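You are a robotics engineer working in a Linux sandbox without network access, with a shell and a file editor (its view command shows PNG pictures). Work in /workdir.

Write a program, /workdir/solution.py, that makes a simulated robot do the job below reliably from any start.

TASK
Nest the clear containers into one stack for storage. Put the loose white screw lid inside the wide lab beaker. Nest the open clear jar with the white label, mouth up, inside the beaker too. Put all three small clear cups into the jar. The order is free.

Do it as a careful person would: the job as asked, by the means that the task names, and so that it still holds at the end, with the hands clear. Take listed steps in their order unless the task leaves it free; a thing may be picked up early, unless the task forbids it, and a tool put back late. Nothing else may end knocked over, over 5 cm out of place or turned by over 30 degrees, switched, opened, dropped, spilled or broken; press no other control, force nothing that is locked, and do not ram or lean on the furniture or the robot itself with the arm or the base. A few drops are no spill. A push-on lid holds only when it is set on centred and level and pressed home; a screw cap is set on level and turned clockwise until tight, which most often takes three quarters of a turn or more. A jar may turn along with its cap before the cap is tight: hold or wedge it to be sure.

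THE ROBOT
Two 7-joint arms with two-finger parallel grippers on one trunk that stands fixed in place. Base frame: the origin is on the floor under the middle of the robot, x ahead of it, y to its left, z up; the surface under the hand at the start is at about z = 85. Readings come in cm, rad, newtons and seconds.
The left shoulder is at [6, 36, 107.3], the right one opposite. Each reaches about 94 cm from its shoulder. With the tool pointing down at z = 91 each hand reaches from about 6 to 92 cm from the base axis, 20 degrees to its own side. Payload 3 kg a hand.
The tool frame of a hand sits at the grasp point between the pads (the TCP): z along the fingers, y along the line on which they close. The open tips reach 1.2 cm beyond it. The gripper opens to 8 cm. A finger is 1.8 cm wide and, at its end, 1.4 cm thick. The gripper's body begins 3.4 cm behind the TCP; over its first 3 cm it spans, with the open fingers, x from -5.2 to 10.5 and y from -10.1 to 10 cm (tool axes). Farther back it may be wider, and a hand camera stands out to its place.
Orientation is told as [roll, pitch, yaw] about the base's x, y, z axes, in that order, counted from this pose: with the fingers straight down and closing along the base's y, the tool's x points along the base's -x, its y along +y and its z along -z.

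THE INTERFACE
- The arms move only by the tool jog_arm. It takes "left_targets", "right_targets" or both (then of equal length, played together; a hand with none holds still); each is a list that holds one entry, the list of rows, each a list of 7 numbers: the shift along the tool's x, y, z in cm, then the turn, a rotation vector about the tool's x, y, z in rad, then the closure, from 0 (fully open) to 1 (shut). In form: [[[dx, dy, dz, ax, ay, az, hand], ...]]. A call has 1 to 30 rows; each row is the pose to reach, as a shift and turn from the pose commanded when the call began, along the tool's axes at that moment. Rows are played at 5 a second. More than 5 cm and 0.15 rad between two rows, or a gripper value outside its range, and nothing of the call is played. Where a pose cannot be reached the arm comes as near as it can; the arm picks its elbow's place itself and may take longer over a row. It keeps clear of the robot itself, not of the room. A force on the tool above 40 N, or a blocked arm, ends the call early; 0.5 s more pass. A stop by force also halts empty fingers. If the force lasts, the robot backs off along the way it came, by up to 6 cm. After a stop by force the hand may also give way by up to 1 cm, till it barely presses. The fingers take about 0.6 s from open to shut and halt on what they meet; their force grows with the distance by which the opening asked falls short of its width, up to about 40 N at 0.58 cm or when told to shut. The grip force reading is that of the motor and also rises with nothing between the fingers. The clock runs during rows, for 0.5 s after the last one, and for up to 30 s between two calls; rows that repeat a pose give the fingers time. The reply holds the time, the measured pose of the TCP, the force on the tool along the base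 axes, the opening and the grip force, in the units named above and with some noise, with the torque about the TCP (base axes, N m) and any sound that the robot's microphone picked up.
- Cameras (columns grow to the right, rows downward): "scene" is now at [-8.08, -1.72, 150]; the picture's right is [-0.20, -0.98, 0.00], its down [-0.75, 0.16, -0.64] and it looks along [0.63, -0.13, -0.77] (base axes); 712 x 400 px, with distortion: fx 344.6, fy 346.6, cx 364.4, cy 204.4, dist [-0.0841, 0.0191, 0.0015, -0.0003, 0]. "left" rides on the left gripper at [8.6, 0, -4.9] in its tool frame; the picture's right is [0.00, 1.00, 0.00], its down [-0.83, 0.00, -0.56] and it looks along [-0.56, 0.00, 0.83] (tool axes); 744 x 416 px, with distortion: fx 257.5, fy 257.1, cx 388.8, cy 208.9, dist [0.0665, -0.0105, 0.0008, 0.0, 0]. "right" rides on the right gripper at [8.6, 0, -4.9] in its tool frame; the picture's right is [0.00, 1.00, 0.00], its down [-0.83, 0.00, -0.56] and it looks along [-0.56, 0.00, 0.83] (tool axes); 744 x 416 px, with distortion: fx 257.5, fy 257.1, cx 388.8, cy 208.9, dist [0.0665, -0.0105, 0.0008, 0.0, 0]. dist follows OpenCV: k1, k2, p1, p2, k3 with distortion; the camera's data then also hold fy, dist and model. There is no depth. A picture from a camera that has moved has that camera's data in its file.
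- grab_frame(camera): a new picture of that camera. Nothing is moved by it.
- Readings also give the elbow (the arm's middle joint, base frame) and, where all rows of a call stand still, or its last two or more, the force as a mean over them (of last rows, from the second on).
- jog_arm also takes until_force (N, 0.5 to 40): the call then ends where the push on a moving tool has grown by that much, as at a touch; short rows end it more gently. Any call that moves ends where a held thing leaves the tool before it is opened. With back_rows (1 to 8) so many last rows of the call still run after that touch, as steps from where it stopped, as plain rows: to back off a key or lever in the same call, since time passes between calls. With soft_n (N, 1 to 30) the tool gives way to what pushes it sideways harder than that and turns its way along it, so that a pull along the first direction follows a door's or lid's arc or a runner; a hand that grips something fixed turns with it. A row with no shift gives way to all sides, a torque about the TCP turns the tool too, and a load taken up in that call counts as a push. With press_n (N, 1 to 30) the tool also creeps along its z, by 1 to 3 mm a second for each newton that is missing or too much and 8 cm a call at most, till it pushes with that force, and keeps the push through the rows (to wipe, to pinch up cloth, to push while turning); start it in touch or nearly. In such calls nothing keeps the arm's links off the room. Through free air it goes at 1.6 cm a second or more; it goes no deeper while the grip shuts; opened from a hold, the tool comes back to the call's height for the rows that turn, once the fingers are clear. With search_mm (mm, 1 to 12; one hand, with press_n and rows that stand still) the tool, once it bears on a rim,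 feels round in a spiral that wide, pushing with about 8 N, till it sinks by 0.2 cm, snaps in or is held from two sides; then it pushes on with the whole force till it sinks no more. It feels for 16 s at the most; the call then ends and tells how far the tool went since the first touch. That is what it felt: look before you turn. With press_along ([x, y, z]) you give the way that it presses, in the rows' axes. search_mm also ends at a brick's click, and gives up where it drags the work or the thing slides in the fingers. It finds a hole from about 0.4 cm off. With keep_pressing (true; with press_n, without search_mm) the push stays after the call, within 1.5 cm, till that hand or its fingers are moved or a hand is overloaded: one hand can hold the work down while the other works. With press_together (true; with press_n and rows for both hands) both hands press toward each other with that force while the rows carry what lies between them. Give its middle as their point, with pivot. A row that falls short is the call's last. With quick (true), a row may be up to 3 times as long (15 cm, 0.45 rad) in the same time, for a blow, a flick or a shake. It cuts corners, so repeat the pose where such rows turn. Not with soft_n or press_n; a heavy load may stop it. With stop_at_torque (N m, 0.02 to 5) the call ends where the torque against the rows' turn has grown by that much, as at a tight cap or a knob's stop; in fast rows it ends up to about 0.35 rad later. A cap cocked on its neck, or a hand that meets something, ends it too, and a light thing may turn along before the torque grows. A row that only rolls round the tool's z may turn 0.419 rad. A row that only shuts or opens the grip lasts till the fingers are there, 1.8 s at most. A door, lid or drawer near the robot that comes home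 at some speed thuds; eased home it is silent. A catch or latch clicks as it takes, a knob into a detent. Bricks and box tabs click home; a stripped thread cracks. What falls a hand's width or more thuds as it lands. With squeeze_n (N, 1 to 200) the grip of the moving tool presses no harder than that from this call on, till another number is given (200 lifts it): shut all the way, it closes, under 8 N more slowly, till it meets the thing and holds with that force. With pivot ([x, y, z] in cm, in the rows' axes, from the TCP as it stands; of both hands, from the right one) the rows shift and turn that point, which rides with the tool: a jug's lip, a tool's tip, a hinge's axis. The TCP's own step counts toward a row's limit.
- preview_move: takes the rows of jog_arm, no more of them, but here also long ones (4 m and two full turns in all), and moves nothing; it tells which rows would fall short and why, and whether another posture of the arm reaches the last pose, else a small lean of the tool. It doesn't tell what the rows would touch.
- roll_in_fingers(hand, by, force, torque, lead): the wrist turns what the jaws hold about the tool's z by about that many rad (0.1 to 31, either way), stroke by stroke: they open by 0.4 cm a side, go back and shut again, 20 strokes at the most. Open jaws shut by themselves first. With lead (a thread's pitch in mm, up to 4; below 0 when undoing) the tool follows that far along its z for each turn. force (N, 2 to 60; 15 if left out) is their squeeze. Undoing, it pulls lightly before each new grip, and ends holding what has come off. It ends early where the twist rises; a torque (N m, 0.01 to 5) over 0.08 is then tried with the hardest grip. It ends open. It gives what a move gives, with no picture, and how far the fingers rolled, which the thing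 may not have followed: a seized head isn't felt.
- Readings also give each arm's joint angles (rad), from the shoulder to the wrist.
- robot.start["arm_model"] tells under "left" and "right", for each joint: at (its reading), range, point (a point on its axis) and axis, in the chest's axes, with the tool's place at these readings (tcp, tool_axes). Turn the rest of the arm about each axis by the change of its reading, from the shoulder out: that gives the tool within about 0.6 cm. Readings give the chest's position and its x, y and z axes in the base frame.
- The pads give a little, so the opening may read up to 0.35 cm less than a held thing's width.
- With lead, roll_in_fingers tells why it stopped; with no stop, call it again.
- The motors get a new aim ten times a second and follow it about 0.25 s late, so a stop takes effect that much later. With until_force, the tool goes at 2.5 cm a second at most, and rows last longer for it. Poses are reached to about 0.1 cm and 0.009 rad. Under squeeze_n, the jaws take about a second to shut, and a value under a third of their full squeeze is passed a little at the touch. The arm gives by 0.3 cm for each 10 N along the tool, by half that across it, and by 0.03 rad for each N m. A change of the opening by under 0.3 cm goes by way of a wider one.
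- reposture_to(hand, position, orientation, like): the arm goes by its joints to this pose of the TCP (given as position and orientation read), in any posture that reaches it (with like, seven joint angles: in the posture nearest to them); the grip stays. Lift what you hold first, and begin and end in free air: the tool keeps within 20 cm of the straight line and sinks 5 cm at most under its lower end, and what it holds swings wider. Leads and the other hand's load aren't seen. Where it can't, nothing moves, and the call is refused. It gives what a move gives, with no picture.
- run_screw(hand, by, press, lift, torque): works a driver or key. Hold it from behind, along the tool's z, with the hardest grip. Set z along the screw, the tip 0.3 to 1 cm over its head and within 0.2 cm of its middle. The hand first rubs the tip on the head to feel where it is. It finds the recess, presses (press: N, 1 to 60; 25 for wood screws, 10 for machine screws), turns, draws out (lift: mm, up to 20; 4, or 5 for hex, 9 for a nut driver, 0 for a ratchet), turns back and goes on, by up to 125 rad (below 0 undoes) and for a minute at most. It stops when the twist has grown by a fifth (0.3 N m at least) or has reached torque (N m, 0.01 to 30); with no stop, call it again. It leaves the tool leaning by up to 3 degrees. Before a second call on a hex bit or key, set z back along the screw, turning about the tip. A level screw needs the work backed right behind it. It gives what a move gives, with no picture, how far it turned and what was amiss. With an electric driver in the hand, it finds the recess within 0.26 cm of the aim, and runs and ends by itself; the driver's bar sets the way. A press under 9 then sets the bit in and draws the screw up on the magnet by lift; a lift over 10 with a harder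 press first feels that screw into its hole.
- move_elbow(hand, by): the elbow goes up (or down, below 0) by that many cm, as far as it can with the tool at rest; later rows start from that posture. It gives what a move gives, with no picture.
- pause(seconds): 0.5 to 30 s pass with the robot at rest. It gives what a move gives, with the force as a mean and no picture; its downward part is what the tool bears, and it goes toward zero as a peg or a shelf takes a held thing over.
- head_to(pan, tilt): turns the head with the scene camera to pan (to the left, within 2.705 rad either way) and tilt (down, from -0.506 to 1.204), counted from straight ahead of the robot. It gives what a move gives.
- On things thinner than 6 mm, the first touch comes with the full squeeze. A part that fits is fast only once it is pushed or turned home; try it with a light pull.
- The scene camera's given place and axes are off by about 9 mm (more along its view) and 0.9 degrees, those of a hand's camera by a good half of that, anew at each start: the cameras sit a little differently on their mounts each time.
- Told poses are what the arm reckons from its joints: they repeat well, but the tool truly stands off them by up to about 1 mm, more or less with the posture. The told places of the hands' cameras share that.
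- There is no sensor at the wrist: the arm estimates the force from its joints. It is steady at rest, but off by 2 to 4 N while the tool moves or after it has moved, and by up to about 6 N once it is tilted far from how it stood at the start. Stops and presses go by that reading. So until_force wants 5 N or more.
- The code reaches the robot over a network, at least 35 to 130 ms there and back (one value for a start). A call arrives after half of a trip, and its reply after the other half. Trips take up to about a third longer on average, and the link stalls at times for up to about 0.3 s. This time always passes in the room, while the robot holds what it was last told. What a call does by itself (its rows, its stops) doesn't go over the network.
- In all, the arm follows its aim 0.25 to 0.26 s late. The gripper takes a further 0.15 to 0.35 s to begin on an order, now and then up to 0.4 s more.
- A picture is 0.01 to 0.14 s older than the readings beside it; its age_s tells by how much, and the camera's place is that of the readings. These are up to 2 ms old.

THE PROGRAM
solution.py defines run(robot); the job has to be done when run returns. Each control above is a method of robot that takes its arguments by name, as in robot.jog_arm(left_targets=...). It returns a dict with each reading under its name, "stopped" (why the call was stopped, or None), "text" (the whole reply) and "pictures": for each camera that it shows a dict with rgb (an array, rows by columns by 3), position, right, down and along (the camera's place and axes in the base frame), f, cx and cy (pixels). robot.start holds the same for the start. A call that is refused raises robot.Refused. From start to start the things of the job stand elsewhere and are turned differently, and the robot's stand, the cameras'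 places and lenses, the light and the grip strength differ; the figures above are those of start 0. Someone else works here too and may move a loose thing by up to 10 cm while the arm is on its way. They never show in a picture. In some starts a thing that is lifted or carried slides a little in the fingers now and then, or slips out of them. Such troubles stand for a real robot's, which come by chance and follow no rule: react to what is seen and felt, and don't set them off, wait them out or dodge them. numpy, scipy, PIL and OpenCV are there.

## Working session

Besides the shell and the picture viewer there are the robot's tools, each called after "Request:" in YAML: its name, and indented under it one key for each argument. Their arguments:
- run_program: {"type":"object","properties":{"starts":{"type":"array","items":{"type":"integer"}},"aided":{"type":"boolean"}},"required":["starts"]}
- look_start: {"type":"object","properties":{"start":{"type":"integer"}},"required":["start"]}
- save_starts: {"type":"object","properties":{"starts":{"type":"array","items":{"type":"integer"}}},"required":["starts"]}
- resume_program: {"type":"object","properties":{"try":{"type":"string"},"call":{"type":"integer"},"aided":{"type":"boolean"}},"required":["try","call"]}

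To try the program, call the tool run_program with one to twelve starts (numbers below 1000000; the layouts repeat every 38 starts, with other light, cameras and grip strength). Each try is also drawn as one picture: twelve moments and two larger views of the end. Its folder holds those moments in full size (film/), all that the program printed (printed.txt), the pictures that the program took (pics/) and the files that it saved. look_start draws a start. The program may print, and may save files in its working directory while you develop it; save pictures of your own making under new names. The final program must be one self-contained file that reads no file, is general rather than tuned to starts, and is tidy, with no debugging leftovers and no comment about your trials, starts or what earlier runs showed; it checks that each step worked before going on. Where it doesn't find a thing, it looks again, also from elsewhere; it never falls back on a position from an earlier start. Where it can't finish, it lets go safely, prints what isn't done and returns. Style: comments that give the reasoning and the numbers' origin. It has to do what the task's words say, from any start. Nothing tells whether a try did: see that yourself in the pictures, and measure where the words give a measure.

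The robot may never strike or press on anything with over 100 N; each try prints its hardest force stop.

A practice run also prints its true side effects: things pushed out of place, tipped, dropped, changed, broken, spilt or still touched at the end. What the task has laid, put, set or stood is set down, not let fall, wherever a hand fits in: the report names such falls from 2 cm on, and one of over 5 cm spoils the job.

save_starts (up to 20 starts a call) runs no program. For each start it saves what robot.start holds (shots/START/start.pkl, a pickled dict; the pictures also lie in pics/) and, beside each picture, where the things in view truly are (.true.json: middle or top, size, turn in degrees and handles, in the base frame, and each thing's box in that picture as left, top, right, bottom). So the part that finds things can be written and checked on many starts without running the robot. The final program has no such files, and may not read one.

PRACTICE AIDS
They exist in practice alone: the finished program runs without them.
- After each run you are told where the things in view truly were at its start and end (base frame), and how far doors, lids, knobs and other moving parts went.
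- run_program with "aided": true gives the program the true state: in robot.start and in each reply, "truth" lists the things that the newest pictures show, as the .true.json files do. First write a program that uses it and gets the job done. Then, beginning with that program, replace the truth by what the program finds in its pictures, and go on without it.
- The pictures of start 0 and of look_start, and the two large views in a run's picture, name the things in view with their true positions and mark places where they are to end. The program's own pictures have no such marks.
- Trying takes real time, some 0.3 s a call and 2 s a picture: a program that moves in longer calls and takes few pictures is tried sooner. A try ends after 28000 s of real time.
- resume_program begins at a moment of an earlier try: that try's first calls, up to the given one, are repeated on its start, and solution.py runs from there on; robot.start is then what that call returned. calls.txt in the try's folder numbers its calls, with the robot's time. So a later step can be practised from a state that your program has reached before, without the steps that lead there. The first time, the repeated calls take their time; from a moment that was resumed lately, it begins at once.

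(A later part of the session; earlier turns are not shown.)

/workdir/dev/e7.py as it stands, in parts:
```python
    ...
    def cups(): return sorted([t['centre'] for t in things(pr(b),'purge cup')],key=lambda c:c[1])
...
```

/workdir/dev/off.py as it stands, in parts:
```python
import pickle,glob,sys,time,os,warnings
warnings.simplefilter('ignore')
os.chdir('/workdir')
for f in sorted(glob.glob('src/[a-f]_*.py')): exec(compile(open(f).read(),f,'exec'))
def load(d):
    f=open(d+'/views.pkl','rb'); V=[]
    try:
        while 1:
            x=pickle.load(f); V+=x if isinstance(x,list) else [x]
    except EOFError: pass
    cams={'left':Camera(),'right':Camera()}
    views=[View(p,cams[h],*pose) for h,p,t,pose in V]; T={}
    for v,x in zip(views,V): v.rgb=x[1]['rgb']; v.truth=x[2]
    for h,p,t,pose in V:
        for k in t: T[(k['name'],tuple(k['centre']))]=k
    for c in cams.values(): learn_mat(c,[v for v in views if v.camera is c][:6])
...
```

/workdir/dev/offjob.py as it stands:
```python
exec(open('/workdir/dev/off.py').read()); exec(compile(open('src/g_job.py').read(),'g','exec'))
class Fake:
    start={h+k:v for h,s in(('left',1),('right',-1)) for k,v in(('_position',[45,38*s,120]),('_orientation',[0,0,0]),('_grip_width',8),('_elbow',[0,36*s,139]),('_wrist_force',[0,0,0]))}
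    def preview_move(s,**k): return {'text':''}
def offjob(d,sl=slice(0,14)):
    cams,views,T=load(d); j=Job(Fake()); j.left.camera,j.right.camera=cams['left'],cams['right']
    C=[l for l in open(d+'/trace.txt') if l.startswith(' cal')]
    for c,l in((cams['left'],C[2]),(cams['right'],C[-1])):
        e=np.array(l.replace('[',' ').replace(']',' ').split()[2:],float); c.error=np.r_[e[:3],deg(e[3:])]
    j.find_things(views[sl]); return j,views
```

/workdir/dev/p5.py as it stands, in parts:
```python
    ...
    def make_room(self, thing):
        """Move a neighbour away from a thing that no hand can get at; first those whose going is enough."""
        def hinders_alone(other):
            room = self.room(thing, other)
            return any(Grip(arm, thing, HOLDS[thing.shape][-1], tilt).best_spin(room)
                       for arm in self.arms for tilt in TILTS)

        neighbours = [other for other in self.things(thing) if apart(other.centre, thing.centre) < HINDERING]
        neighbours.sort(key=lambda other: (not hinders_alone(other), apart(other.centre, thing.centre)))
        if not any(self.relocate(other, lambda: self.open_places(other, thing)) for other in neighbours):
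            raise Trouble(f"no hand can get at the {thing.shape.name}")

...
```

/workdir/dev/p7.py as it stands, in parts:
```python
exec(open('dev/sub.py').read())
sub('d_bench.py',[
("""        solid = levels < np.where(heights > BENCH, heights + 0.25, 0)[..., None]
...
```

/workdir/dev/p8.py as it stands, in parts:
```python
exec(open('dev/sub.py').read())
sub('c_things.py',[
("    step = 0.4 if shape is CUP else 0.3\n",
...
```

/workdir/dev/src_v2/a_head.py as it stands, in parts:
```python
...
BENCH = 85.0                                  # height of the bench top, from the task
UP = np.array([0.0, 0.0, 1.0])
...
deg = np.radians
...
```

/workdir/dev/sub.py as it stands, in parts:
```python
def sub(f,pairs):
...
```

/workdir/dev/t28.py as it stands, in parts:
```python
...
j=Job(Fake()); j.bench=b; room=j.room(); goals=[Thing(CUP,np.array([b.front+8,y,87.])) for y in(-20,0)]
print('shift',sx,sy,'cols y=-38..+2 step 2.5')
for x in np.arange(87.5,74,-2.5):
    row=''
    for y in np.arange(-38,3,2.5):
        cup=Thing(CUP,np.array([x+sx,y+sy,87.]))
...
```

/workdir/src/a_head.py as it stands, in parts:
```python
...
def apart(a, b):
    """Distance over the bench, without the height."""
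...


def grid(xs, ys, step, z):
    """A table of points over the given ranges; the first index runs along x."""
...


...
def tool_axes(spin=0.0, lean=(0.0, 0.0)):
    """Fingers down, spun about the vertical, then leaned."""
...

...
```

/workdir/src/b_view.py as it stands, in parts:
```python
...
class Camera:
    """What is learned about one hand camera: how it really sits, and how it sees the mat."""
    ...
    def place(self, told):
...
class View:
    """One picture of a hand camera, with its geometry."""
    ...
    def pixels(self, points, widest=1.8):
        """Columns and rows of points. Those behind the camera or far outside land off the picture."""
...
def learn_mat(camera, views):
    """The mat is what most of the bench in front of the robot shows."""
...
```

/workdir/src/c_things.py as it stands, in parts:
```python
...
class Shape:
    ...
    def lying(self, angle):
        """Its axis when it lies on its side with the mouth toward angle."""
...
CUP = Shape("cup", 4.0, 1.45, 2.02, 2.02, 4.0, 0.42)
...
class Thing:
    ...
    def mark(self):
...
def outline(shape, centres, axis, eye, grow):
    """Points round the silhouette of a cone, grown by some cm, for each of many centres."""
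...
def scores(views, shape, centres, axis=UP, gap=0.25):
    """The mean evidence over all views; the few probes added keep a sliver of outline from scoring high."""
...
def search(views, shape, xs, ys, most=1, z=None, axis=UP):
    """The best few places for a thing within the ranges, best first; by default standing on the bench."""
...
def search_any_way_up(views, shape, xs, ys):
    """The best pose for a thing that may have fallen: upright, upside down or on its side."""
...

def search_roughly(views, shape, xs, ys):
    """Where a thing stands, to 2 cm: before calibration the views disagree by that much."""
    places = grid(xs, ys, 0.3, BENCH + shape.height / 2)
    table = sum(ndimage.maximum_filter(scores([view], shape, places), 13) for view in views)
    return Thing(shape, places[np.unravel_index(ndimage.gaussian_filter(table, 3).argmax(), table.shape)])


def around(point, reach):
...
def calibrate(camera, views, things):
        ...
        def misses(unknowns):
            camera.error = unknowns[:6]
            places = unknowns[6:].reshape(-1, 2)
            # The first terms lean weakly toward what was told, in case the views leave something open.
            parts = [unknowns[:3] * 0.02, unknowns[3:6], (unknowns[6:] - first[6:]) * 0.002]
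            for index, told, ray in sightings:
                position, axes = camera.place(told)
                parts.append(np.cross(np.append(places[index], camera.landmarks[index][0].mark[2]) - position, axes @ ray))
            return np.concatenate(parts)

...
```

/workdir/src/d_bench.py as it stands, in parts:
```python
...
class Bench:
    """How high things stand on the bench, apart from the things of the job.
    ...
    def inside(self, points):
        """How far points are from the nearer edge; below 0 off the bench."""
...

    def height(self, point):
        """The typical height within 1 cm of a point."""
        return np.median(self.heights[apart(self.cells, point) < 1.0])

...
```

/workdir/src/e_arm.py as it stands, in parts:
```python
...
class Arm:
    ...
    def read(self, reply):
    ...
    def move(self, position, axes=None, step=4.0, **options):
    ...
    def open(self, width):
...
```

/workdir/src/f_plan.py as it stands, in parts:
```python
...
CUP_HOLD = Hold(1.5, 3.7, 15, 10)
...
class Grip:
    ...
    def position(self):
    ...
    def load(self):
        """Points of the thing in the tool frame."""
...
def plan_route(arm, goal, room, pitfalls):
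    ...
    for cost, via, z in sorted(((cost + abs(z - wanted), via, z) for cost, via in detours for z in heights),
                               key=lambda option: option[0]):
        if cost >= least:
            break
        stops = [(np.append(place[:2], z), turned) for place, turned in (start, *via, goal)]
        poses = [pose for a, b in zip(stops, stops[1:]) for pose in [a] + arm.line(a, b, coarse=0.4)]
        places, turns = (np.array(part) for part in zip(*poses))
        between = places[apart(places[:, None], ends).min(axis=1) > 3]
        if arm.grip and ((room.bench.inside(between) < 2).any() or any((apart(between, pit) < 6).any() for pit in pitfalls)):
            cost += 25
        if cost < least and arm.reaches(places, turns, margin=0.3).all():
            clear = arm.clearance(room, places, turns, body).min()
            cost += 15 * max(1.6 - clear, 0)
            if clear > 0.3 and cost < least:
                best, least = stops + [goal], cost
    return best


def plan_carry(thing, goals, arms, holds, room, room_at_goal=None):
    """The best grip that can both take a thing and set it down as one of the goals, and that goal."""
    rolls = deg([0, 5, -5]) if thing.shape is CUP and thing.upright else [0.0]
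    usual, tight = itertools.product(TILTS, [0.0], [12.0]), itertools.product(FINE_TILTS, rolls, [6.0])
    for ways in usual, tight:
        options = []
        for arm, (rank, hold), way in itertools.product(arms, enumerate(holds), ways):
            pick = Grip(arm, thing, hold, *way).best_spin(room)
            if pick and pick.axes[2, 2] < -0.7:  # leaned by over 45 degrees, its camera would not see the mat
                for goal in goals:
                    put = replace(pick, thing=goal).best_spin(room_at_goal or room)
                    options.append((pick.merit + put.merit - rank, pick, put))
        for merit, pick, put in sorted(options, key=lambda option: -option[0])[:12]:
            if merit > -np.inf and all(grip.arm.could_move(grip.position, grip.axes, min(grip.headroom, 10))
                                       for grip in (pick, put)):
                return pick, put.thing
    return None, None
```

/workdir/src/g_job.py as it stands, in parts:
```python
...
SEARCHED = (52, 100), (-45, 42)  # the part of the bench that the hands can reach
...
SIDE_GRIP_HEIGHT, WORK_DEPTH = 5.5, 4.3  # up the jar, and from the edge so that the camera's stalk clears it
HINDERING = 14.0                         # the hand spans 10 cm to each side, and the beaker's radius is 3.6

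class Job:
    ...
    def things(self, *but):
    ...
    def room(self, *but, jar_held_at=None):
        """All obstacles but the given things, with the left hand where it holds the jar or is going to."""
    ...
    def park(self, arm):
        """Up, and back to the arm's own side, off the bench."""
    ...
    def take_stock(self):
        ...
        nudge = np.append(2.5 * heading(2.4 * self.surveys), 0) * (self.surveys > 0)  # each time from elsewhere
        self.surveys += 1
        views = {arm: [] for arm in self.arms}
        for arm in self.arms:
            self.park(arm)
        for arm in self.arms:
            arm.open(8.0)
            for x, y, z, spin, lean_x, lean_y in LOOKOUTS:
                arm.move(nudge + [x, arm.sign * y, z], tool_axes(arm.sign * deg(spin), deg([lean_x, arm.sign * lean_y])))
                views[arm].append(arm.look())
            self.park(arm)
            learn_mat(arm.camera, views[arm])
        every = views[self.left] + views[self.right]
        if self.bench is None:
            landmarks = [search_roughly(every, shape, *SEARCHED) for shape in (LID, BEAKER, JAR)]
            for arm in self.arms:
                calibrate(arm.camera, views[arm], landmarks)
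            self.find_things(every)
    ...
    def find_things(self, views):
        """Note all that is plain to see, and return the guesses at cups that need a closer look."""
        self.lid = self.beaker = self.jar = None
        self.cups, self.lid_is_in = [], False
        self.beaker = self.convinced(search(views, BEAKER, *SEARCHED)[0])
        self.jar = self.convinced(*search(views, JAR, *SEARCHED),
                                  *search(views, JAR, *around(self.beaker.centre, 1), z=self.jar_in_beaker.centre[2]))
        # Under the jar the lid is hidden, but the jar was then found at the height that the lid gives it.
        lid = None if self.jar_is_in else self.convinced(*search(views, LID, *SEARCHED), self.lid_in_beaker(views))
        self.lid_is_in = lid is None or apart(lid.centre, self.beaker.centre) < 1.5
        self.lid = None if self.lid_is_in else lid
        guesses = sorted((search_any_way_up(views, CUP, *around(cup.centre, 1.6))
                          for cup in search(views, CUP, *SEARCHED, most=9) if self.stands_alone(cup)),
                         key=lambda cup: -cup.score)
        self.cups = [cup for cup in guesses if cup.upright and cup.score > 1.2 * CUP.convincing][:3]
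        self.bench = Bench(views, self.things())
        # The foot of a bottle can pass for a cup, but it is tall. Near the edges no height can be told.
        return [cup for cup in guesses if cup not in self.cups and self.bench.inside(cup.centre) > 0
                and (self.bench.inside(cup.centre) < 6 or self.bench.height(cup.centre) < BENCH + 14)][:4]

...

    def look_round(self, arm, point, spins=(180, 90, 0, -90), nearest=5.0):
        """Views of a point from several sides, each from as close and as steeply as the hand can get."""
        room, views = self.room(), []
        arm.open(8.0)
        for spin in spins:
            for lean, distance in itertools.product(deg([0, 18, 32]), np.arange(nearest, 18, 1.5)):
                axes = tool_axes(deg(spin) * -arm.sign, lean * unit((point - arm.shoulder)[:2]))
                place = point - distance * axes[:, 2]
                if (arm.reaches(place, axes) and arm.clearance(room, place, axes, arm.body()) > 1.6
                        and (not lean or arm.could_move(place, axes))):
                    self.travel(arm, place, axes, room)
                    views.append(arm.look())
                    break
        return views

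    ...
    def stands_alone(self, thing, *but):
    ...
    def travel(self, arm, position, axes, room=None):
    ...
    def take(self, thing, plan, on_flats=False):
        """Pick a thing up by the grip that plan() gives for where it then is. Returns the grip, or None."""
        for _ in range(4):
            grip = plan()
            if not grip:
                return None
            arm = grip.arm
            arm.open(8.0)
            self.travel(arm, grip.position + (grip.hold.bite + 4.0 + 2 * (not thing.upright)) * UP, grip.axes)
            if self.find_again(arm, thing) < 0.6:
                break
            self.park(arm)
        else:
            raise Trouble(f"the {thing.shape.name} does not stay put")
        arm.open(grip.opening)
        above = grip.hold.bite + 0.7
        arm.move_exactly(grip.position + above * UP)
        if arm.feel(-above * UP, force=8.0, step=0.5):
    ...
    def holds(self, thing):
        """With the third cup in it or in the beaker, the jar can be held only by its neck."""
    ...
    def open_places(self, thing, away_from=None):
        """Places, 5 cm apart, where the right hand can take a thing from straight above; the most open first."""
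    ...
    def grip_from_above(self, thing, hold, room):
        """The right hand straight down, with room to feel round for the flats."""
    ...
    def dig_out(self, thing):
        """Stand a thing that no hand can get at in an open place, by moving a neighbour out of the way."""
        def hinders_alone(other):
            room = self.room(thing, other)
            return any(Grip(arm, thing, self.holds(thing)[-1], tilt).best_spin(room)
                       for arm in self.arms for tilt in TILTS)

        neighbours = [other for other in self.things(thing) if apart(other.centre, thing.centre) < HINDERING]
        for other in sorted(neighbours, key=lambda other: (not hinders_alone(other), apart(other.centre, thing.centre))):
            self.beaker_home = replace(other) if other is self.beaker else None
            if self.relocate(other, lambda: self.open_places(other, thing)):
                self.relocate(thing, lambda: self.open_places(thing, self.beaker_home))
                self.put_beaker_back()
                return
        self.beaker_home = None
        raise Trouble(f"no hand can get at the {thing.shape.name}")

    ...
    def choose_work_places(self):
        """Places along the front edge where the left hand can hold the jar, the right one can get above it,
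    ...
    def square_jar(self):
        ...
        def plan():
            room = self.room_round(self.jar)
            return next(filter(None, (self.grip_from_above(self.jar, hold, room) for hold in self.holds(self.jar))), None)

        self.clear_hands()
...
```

```bash
cd /workdir; sed -i 's/^for x in np.arange(87.5,74,-2.5):/for x in np.arange(86,79,-1.5):/; s/np.arange(-38,3,2.5)/np.arange(-38,0,1.5)/; s/step 2.5/step 1.5/' dev/t28.py
run(){ (OMP_NUM_THREADS=1 python3 dev/t28.py $1 $2 > v/m0.txt 2>&1 &  OMP_NUM_THREADS=1 python3 dev/t28.py $3 $4 > v/m1.txt 2>&1; wait); paste v/m0.txt v/m1.txt; }
run 0 0 5 0; run 5 10 10 0;  run 0 10 10 10
sed -i 's/deg(\[0, 5, -5\])/deg([0, 5, -5, 10, -10, 15, -15])/' src/f_plan.py; echo ROLL15; run 0 0 5 0; run 5 10 10 0; run 0 10 10 10
```

```text
shift 0.0 0.0 cols y=-38..+2 step 1.5	shift 5.0 0.0 cols y=-38..+2 step 1.5
86.0 ....####..tttX########XX##	86.0 ....####.XXXXX########XX##
84.5 .............t########XX##	84.5 ............XX########XX##
83.0 ....######...t#######t.X##	83.0 ....######...t#######t.X##
81.5 ...#########...#####...t##	81.5 ...#########...#####...t##
80.0 ...##########............#	80.0 ...##########............#
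shift 5.0 10.0 cols y=-38..+2 step 1.5	shift 10.0 0.0 cols y=-38..+2 step 1.5
86.0 ....####.XXXXX########XX##	86.0 ....####XXXXXX########XX##
84.5 ............XX########XX##	84.5 ......Xt..tXXX########XX##
83.0 ....######...t#######t.X##	83.0 ....######...t#######XXX##
81.5 ...#########...#####...t##	81.5 ...#########...#####.XXX##
80.0 ...##########............#	80.0 ...##########............#
shift 0.0 10.0 cols y=-38..+2 step 1.5	shift 10.0 10.0 cols y=-38..+2 step 1.5
86.0 ....####.tXXXX########XX##	86.0 ....####XXXXXX########XX##
84.5 ............tt########XX##	84.5 .....tXXXXXXXX########XX##
83.0 ....######...t#######t.X##	83.0 ....######XXXX#######XXX##
81.5 ...#########...#####...t##	81.5 ...#########.t.#####XXtt##
80.0 ...##########............#	80.0 ...##########.....XX.....#
ROLL15
shift 0.0 0.0 cols y=-38..+2 step 1.5	shift 5.0 0.0 cols y=-38..+2 step 1.5
86.0 ....####..tttt########XX##	86.0 ....####.tXXXt########XX##
84.5 .............t########XX##	84.5 ............tX########XX##
83.0 ....######...t#######t.t##	83.0 ....######...t#######t.t##
81.5 ...#########...#####...t##	81.5 ...#########...#####...t##
80.0 ...##########............#	80.0 ...##########............#
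shift 5.0 10.0 cols y=-38..+2 step 1.5	shift 10.0 0.0 cols y=-38..+2 step 1.5
86.0 ....####.tXXXX########XX##	86.0 ....####XXXXXX########XX##
84.5 ............tX########XX##	84.5 ......Xt..tXXX########XX##
83.0 ....######...t#######t.t##	83.0 ....######...t#######XXX##
81.5 ...#########...#####...t##	81.5 ...#########...#####.ttX##
80.0 ...##########............#	80.0 ...##########............#
shift 0.0 10.0 cols y=-38..+2 step 1.5	shift 10.0 10.0 cols y=-38..+2 step 1.5
86.0 ....####.ttttt########XX##	86.0 ....####XXXXXX########XX##
84.5 ............tt########tt##	84.5 .....tXXXXXXXX########XX##
83.0 ....######...t#######t.t##	83.0 ....######XXXX#######XXX##
81.5 ...#########...#####...t##	81.5 ...#########.t.#####XXtt##
80.0 ...##########............#	80.0 ...##########.....Xt.....#
```

```bash
cd /workdir; sed -i 's/deg(\[0, 5, -5, 10, -10, 15, -15\])/deg([0, 5, -5, 10, -10])/' src/f_plan.py; cat > dev/t29.py <<'E'
exec(open('/workdir/dev/offjob.py').read())
j,views=offjob('runs/076_start41',slice(-14,None)); V=views[-14:]
print([v.told[0].round().tolist() for v in V[:2]])
c=np.array([80.7,-33.8,86.7])
t=time.time(); print('upright',[(s.centre[:2].round().tolist(),round(s.score,2)) for s in search(V,CUP,*SEARCHED,most=14)],time.time()-t)
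s=search_any_way_up(V,CUP,*around(c,1.6)); print(s.centre,s.axis,s.score,'height',j.bench.height(s.centre))
t=time.time(); P=grid(*SEARCHED,0.6,86.7); T=np.max([scores(V,CUP,P,CUP.lying(a)) for a in deg(np.arange(0,360,90))],axis=0)
for _ in range(8):
    b=P[np.unravel_index(T.argmax(),T.shape)]; print(b[:2].round(1),T.max().round(2),end=';'); T[apart(P,b)<3.6]=-1
print(time.time()-t)
ims=[]
for v in V:
    x,y=v.pixels(c)
    if 30<x<714 and 30<y<386: ims.append(cv2.resize(v.rgb[int(y)-30:int(y)+30,int(x)-30:int(x)+30,::-1],None,fx=3,fy=3))
cv2.imwrite('v/a.png',np.hstack(ims[:8]))
E
python3 dev/t29.py
```

```text
[[52.0, 31.0, 120.0], [51.0, -9.0, 120.0]]
upright [([89.0, -11.0], 0.38), ([84.0, 24.0], 0.32), ([65.0, 22.0], 0.3), ([65.0, -5.0], 0.27), ([96.0, -42.0], 0.26), ([87.0, -42.0], 0.26), ([91.0, -42.0], 0.24), ([66.0, -42.0], 0.24), ([89.0, 3.0], 0.23), ([82.0, -28.0], 0.23), ([70.0, -42.0], 0.23), ([80.0, -33.0], 0.22), ([77.0, -42.0], 0.22), ([81.0, -42.0], 0.19)] 3.425992965698242
[ 80.7375     -33.70625     86.71764815] [-0.98623169  0.08628409  0.14107485] 0.7076848901121873 height 89.0
[ 80.8 -33.6] 0.69;[ 89.8 -12. ] 0.38;[83.8 40.2] 0.33;[83.8 24. ] 0.33;[89.2  7.2] 0.33;[ 82.6 -28.8] 0.33;[65.2 22.2] 0.31;[89.2  3.6] 0.29;4.936652421951294
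```

View /workdir/v/a.png

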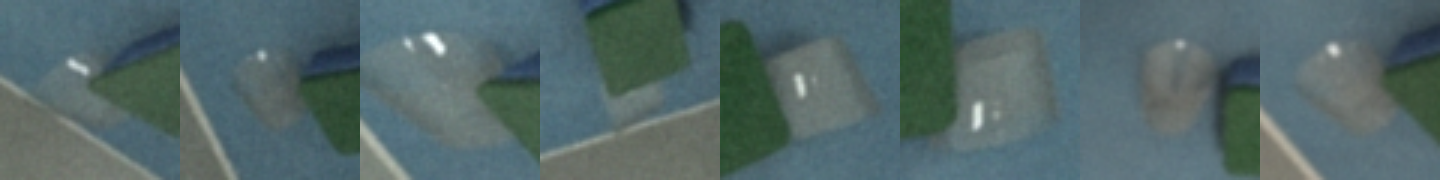

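```bash
cd /workdir; cat > dev/t30.py <<'E'
exec(open('/workdir/dev/offjob.py').read())
import json
d='runs/076_start40'; F=sorted(f for f in glob.glob(d+'/pics/*.json') if 'true' not in f and 'scene' not in f and '/000' not in f)
cams={'left':Camera(),'right':Camera()}; views=[]
for f in F[:32]:
    p=json.load(open(f)); p['rgb']=cv2.imread(f[:-4]+'png')[...,::-1]; A=np.array([p['right'],p['down'],p['along']]).T
    C=np.array([[0,1,0],[-.829,0,-.559],[-.559,0,.829]]).T; tool=A@C.T; tcp=np.array(p['position'])-tool@[8.6,0,-4.9]
    v=View(p,cams[f.split('_')[-1][:-5]],tcp,tool,8.); v.rgb=p['rgb']; v.f=f[-14:-5]; views.append(v)
for c in cams.values(): learn_mat(c,[v for v in views if v.camera is c][:7])
C=[l for l in open(d+'/trace.txt') if l.startswith(' cal')]
for c,l in((cams['left'],C[2]),(cams['right'],C[3])):
    e=np.array(l.replace('[',' ').replace(']',' ').split()[2:],float); c.error=np.r_[e[:3],deg(e[3:])]
c=np.array([60.9,-38.8,87.]); ims=[]; W=[v for v in views[14:] if apart(v.position,c)<16]
for v in W:
    s=search([v],CUP,*around(c,1.5))[0]; print(v.f,v.position.round(),s.centre.round(1),round(s.score,2))
    im=v.rgb[...,::-1].copy()
    for x,y in zip(*v.pixels(outline(CUP,c[None],UP,v.position,(0.25,))[0][0])): cv2.circle(im,(int(x),int(y)),1,(0,0,255),-1)
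    ims.append(im[40:380,220:560])
print(search_any_way_up(W,CUP,*around(c,3)))
cv2.imwrite('v/a.png',np.hstack(ims[:4]))
E
python3 dev/t30.py
```

```text
113_right [ 45. -39.  98.] [ 61.1 -38.8  87. ] 0.64
Thing(shape=Shape(name='cup', height=4.0, foot_radius=1.45, top_radius=2.02, mark_radius=2.02, mark_height=4.0, convincing=0.42), centre=array([ 61.51875   , -38.7125    ,  86.71764815]), axis=array([0.98623169, 0.08628409, 0.14107485]), score=0.6778587839182686)
```

View /workdir/v/a.png

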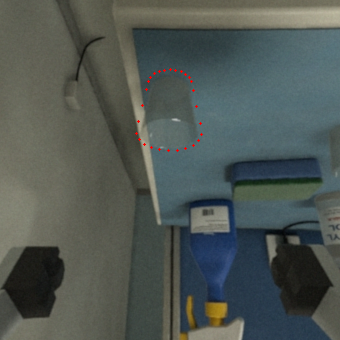

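```bash
cd /workdir; cat > dev/p9.py <<'E'
exec(open('dev/sub.py').read())
sub('g_job.py',[
(("        guesses = sorted((search_any_way_up(views, CUP","    def look_round"),
'''        guesses = self.guess_cups(views)
        self.cups = [cup for cup in guesses if cup.upright and cup.score > SURE * CUP.convincing][:3]
        self.bench = Bench(views, self.things())
        # The foot of a bottle can pass for a cup, but it is tall. Near the edges no height can be told.
        return [cup for cup in guesses if cup not in self.cups and self.bench.inside(cup.centre) > 0
                and (self.bench.near_edge(cup.centre) or self.bench.height(cup.centre) < BENCH + 14)][:4]

    def guess_cups(self, views):
        """What looks most like a cup, standing or fallen; the best first."""
        spots = [spot for spot in search(views, CUP, *SEARCHED, most=9) if self.stands_alone(spot)]
        if sum(spot.score > SURE * CUP.convincing for spot in spots) + self.seated < 3:
            spots += [spot for angle in deg([0, 90, 180, 270])
                      for spot in search(views, CUP, *SEARCHED, most=4, axis=CUP.lying(angle))
                      if spot.score > CUP.convincing and self.stands_alone(spot)]
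        return distinct(search_any_way_up(views, CUP, *around(spot.centre, 1.6)) for spot in distinct(spots))

    def inspect(self, guess):
        """How a cup lies or stands at about this place, from close by; as a list of one or none."""
        arm = self.left if guess.centre[1] > 0 else self.right
        views = self.look_round(arm, guess.centre + 2 * UP)
        self.park(arm)
        if len(views) > 1:
            guess = search_any_way_up(views, CUP, *around(guess.centre, 3.0))
        elif not self.bench.near_edge(guess.centre):  # there a cup scores low because the floor is behind it
            return []
        return [guess] * bool(guess.score > (1.0 if guess.upright else SURE) * CUP.convincing)

'''),
("HINDERING = 14.0 ","SURE = 1.2                               # times the convincing score, and a cup needs no closer look\nHINDERING = 14.0 "),
("""                arm.move(nudge + [x, arm.sign * y, z], tool_axes(arm.sign * deg(spin), deg([lean_x, arm.sign * lean_y])))
""","""                axes = tool_axes(arm.sign * deg(spin), deg([lean_x, arm.sign * lean_y]))
                arm.move(nudge + [x, arm.sign * y, z], axes)
"""),
("""            self.travel(arm, grip.position + (grip.hold.bite + 4.0 + 2 * (not thing.upright)) * UP, grip.axes)
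""","""            self.travel(arm, grip.position + (grip.hold.bite + (4.0 if thing.upright else 6.0)) * UP, grip.axes)
"""),
("""        for other in sorted(neighbours, key=lambda other: (not hinders_alone(other), apart(other.centre, thing.centre))):
""","""        neighbours.sort(key=lambda other: (not hinders_alone(other), apart(other.centre, thing.centre)))
        for other in neighbours:
"""),
("""            return next(filter(None, (self.grip_from_above(self.jar, hold, room) for hold in self.holds(self.jar))), None)
""","""            grips = (self.grip_from_above(self.jar, hold, room) for hold in self.holds(self.jar))
            return next(filter(None, grips), None)
"""),
])
sub('c_things.py',[
("def search_roughly(",'''def distinct(things):
    """The best first, without those that share a better one's place."""
    kept = []
    for thing in sorted(things, key=lambda thing: -thing.score):
        if all(apart(thing.centre, other.centre) > 1.4 * thing.shape.top_radius for other in kept):
            kept.append(thing)
    return kept


def search_roughly('''),
("""                parts.append(np.cross(np.append(places[index], camera.landmarks[index][0].mark[2]) - position, axes @ ray))
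""","""                mark = np.append(places[index], camera.landmarks[index][0].mark[2])
                parts.append(np.cross(mark - position, axes @ ray))
"""),
])
sub('d_bench.py',[
("    def height(self, point):",'''    def near_edge(self, point):
        return self.inside(point) < 6

    def height(self, point):''')])
sub('f_plan.py',[
("""        if arm.grip and ((room.bench.inside(between) < 2).any() or any((apart(between, pit) < 6).any() for pit in pitfalls)):
""","""        over_a_pitfall = any((apart(between, pitfall) < 6).any() for pitfall in pitfalls)
        if arm.grip and (over_a_pitfall or (room.bench.inside(between) < 2).any()):
""")])
E
python3 dev/p9.py; awk 'length>120{print FILENAME": "FNR": "length}' src/*.py
cat > dev/t31.py <<'E'
exec(open('/workdir/dev/offjob.py').read())
j,views=offjob('runs/076_start41',slice(-14,None)); j.seated=2; t=time.time()
print([(g.centre.round(1),g.axis.round(1),round(g.score,2)) for g in j.find_things(views[-14:])],j.cups,time.time()-t)
del j,views
j,views=offjob('runs/076_start11'); j.lid=None; j.choose_work_places(); cup=j.cups[1]; print(cup.centre)
p,g=plan_carry(cup,j.open_places(cup),j.arms,[CUP_HOLD],j.room(cup)); print(np.degrees([p.tilt,p.roll]),p.headroom,p.merit,g.centre)
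E
python3 dev/t31.py; python3 dev/build.py hooks fall
```

```text
[(array([ 80.7, -33.7,  86.7]), array([-1. ,  0.1,  0.1]), 0.71)] [] 30.831459522247314
[ 85.21875 -22.35     87.     ]
[6. 0.] 6.0 1.1628861258826753 [ 66.42 -35.78  87.  ]
```

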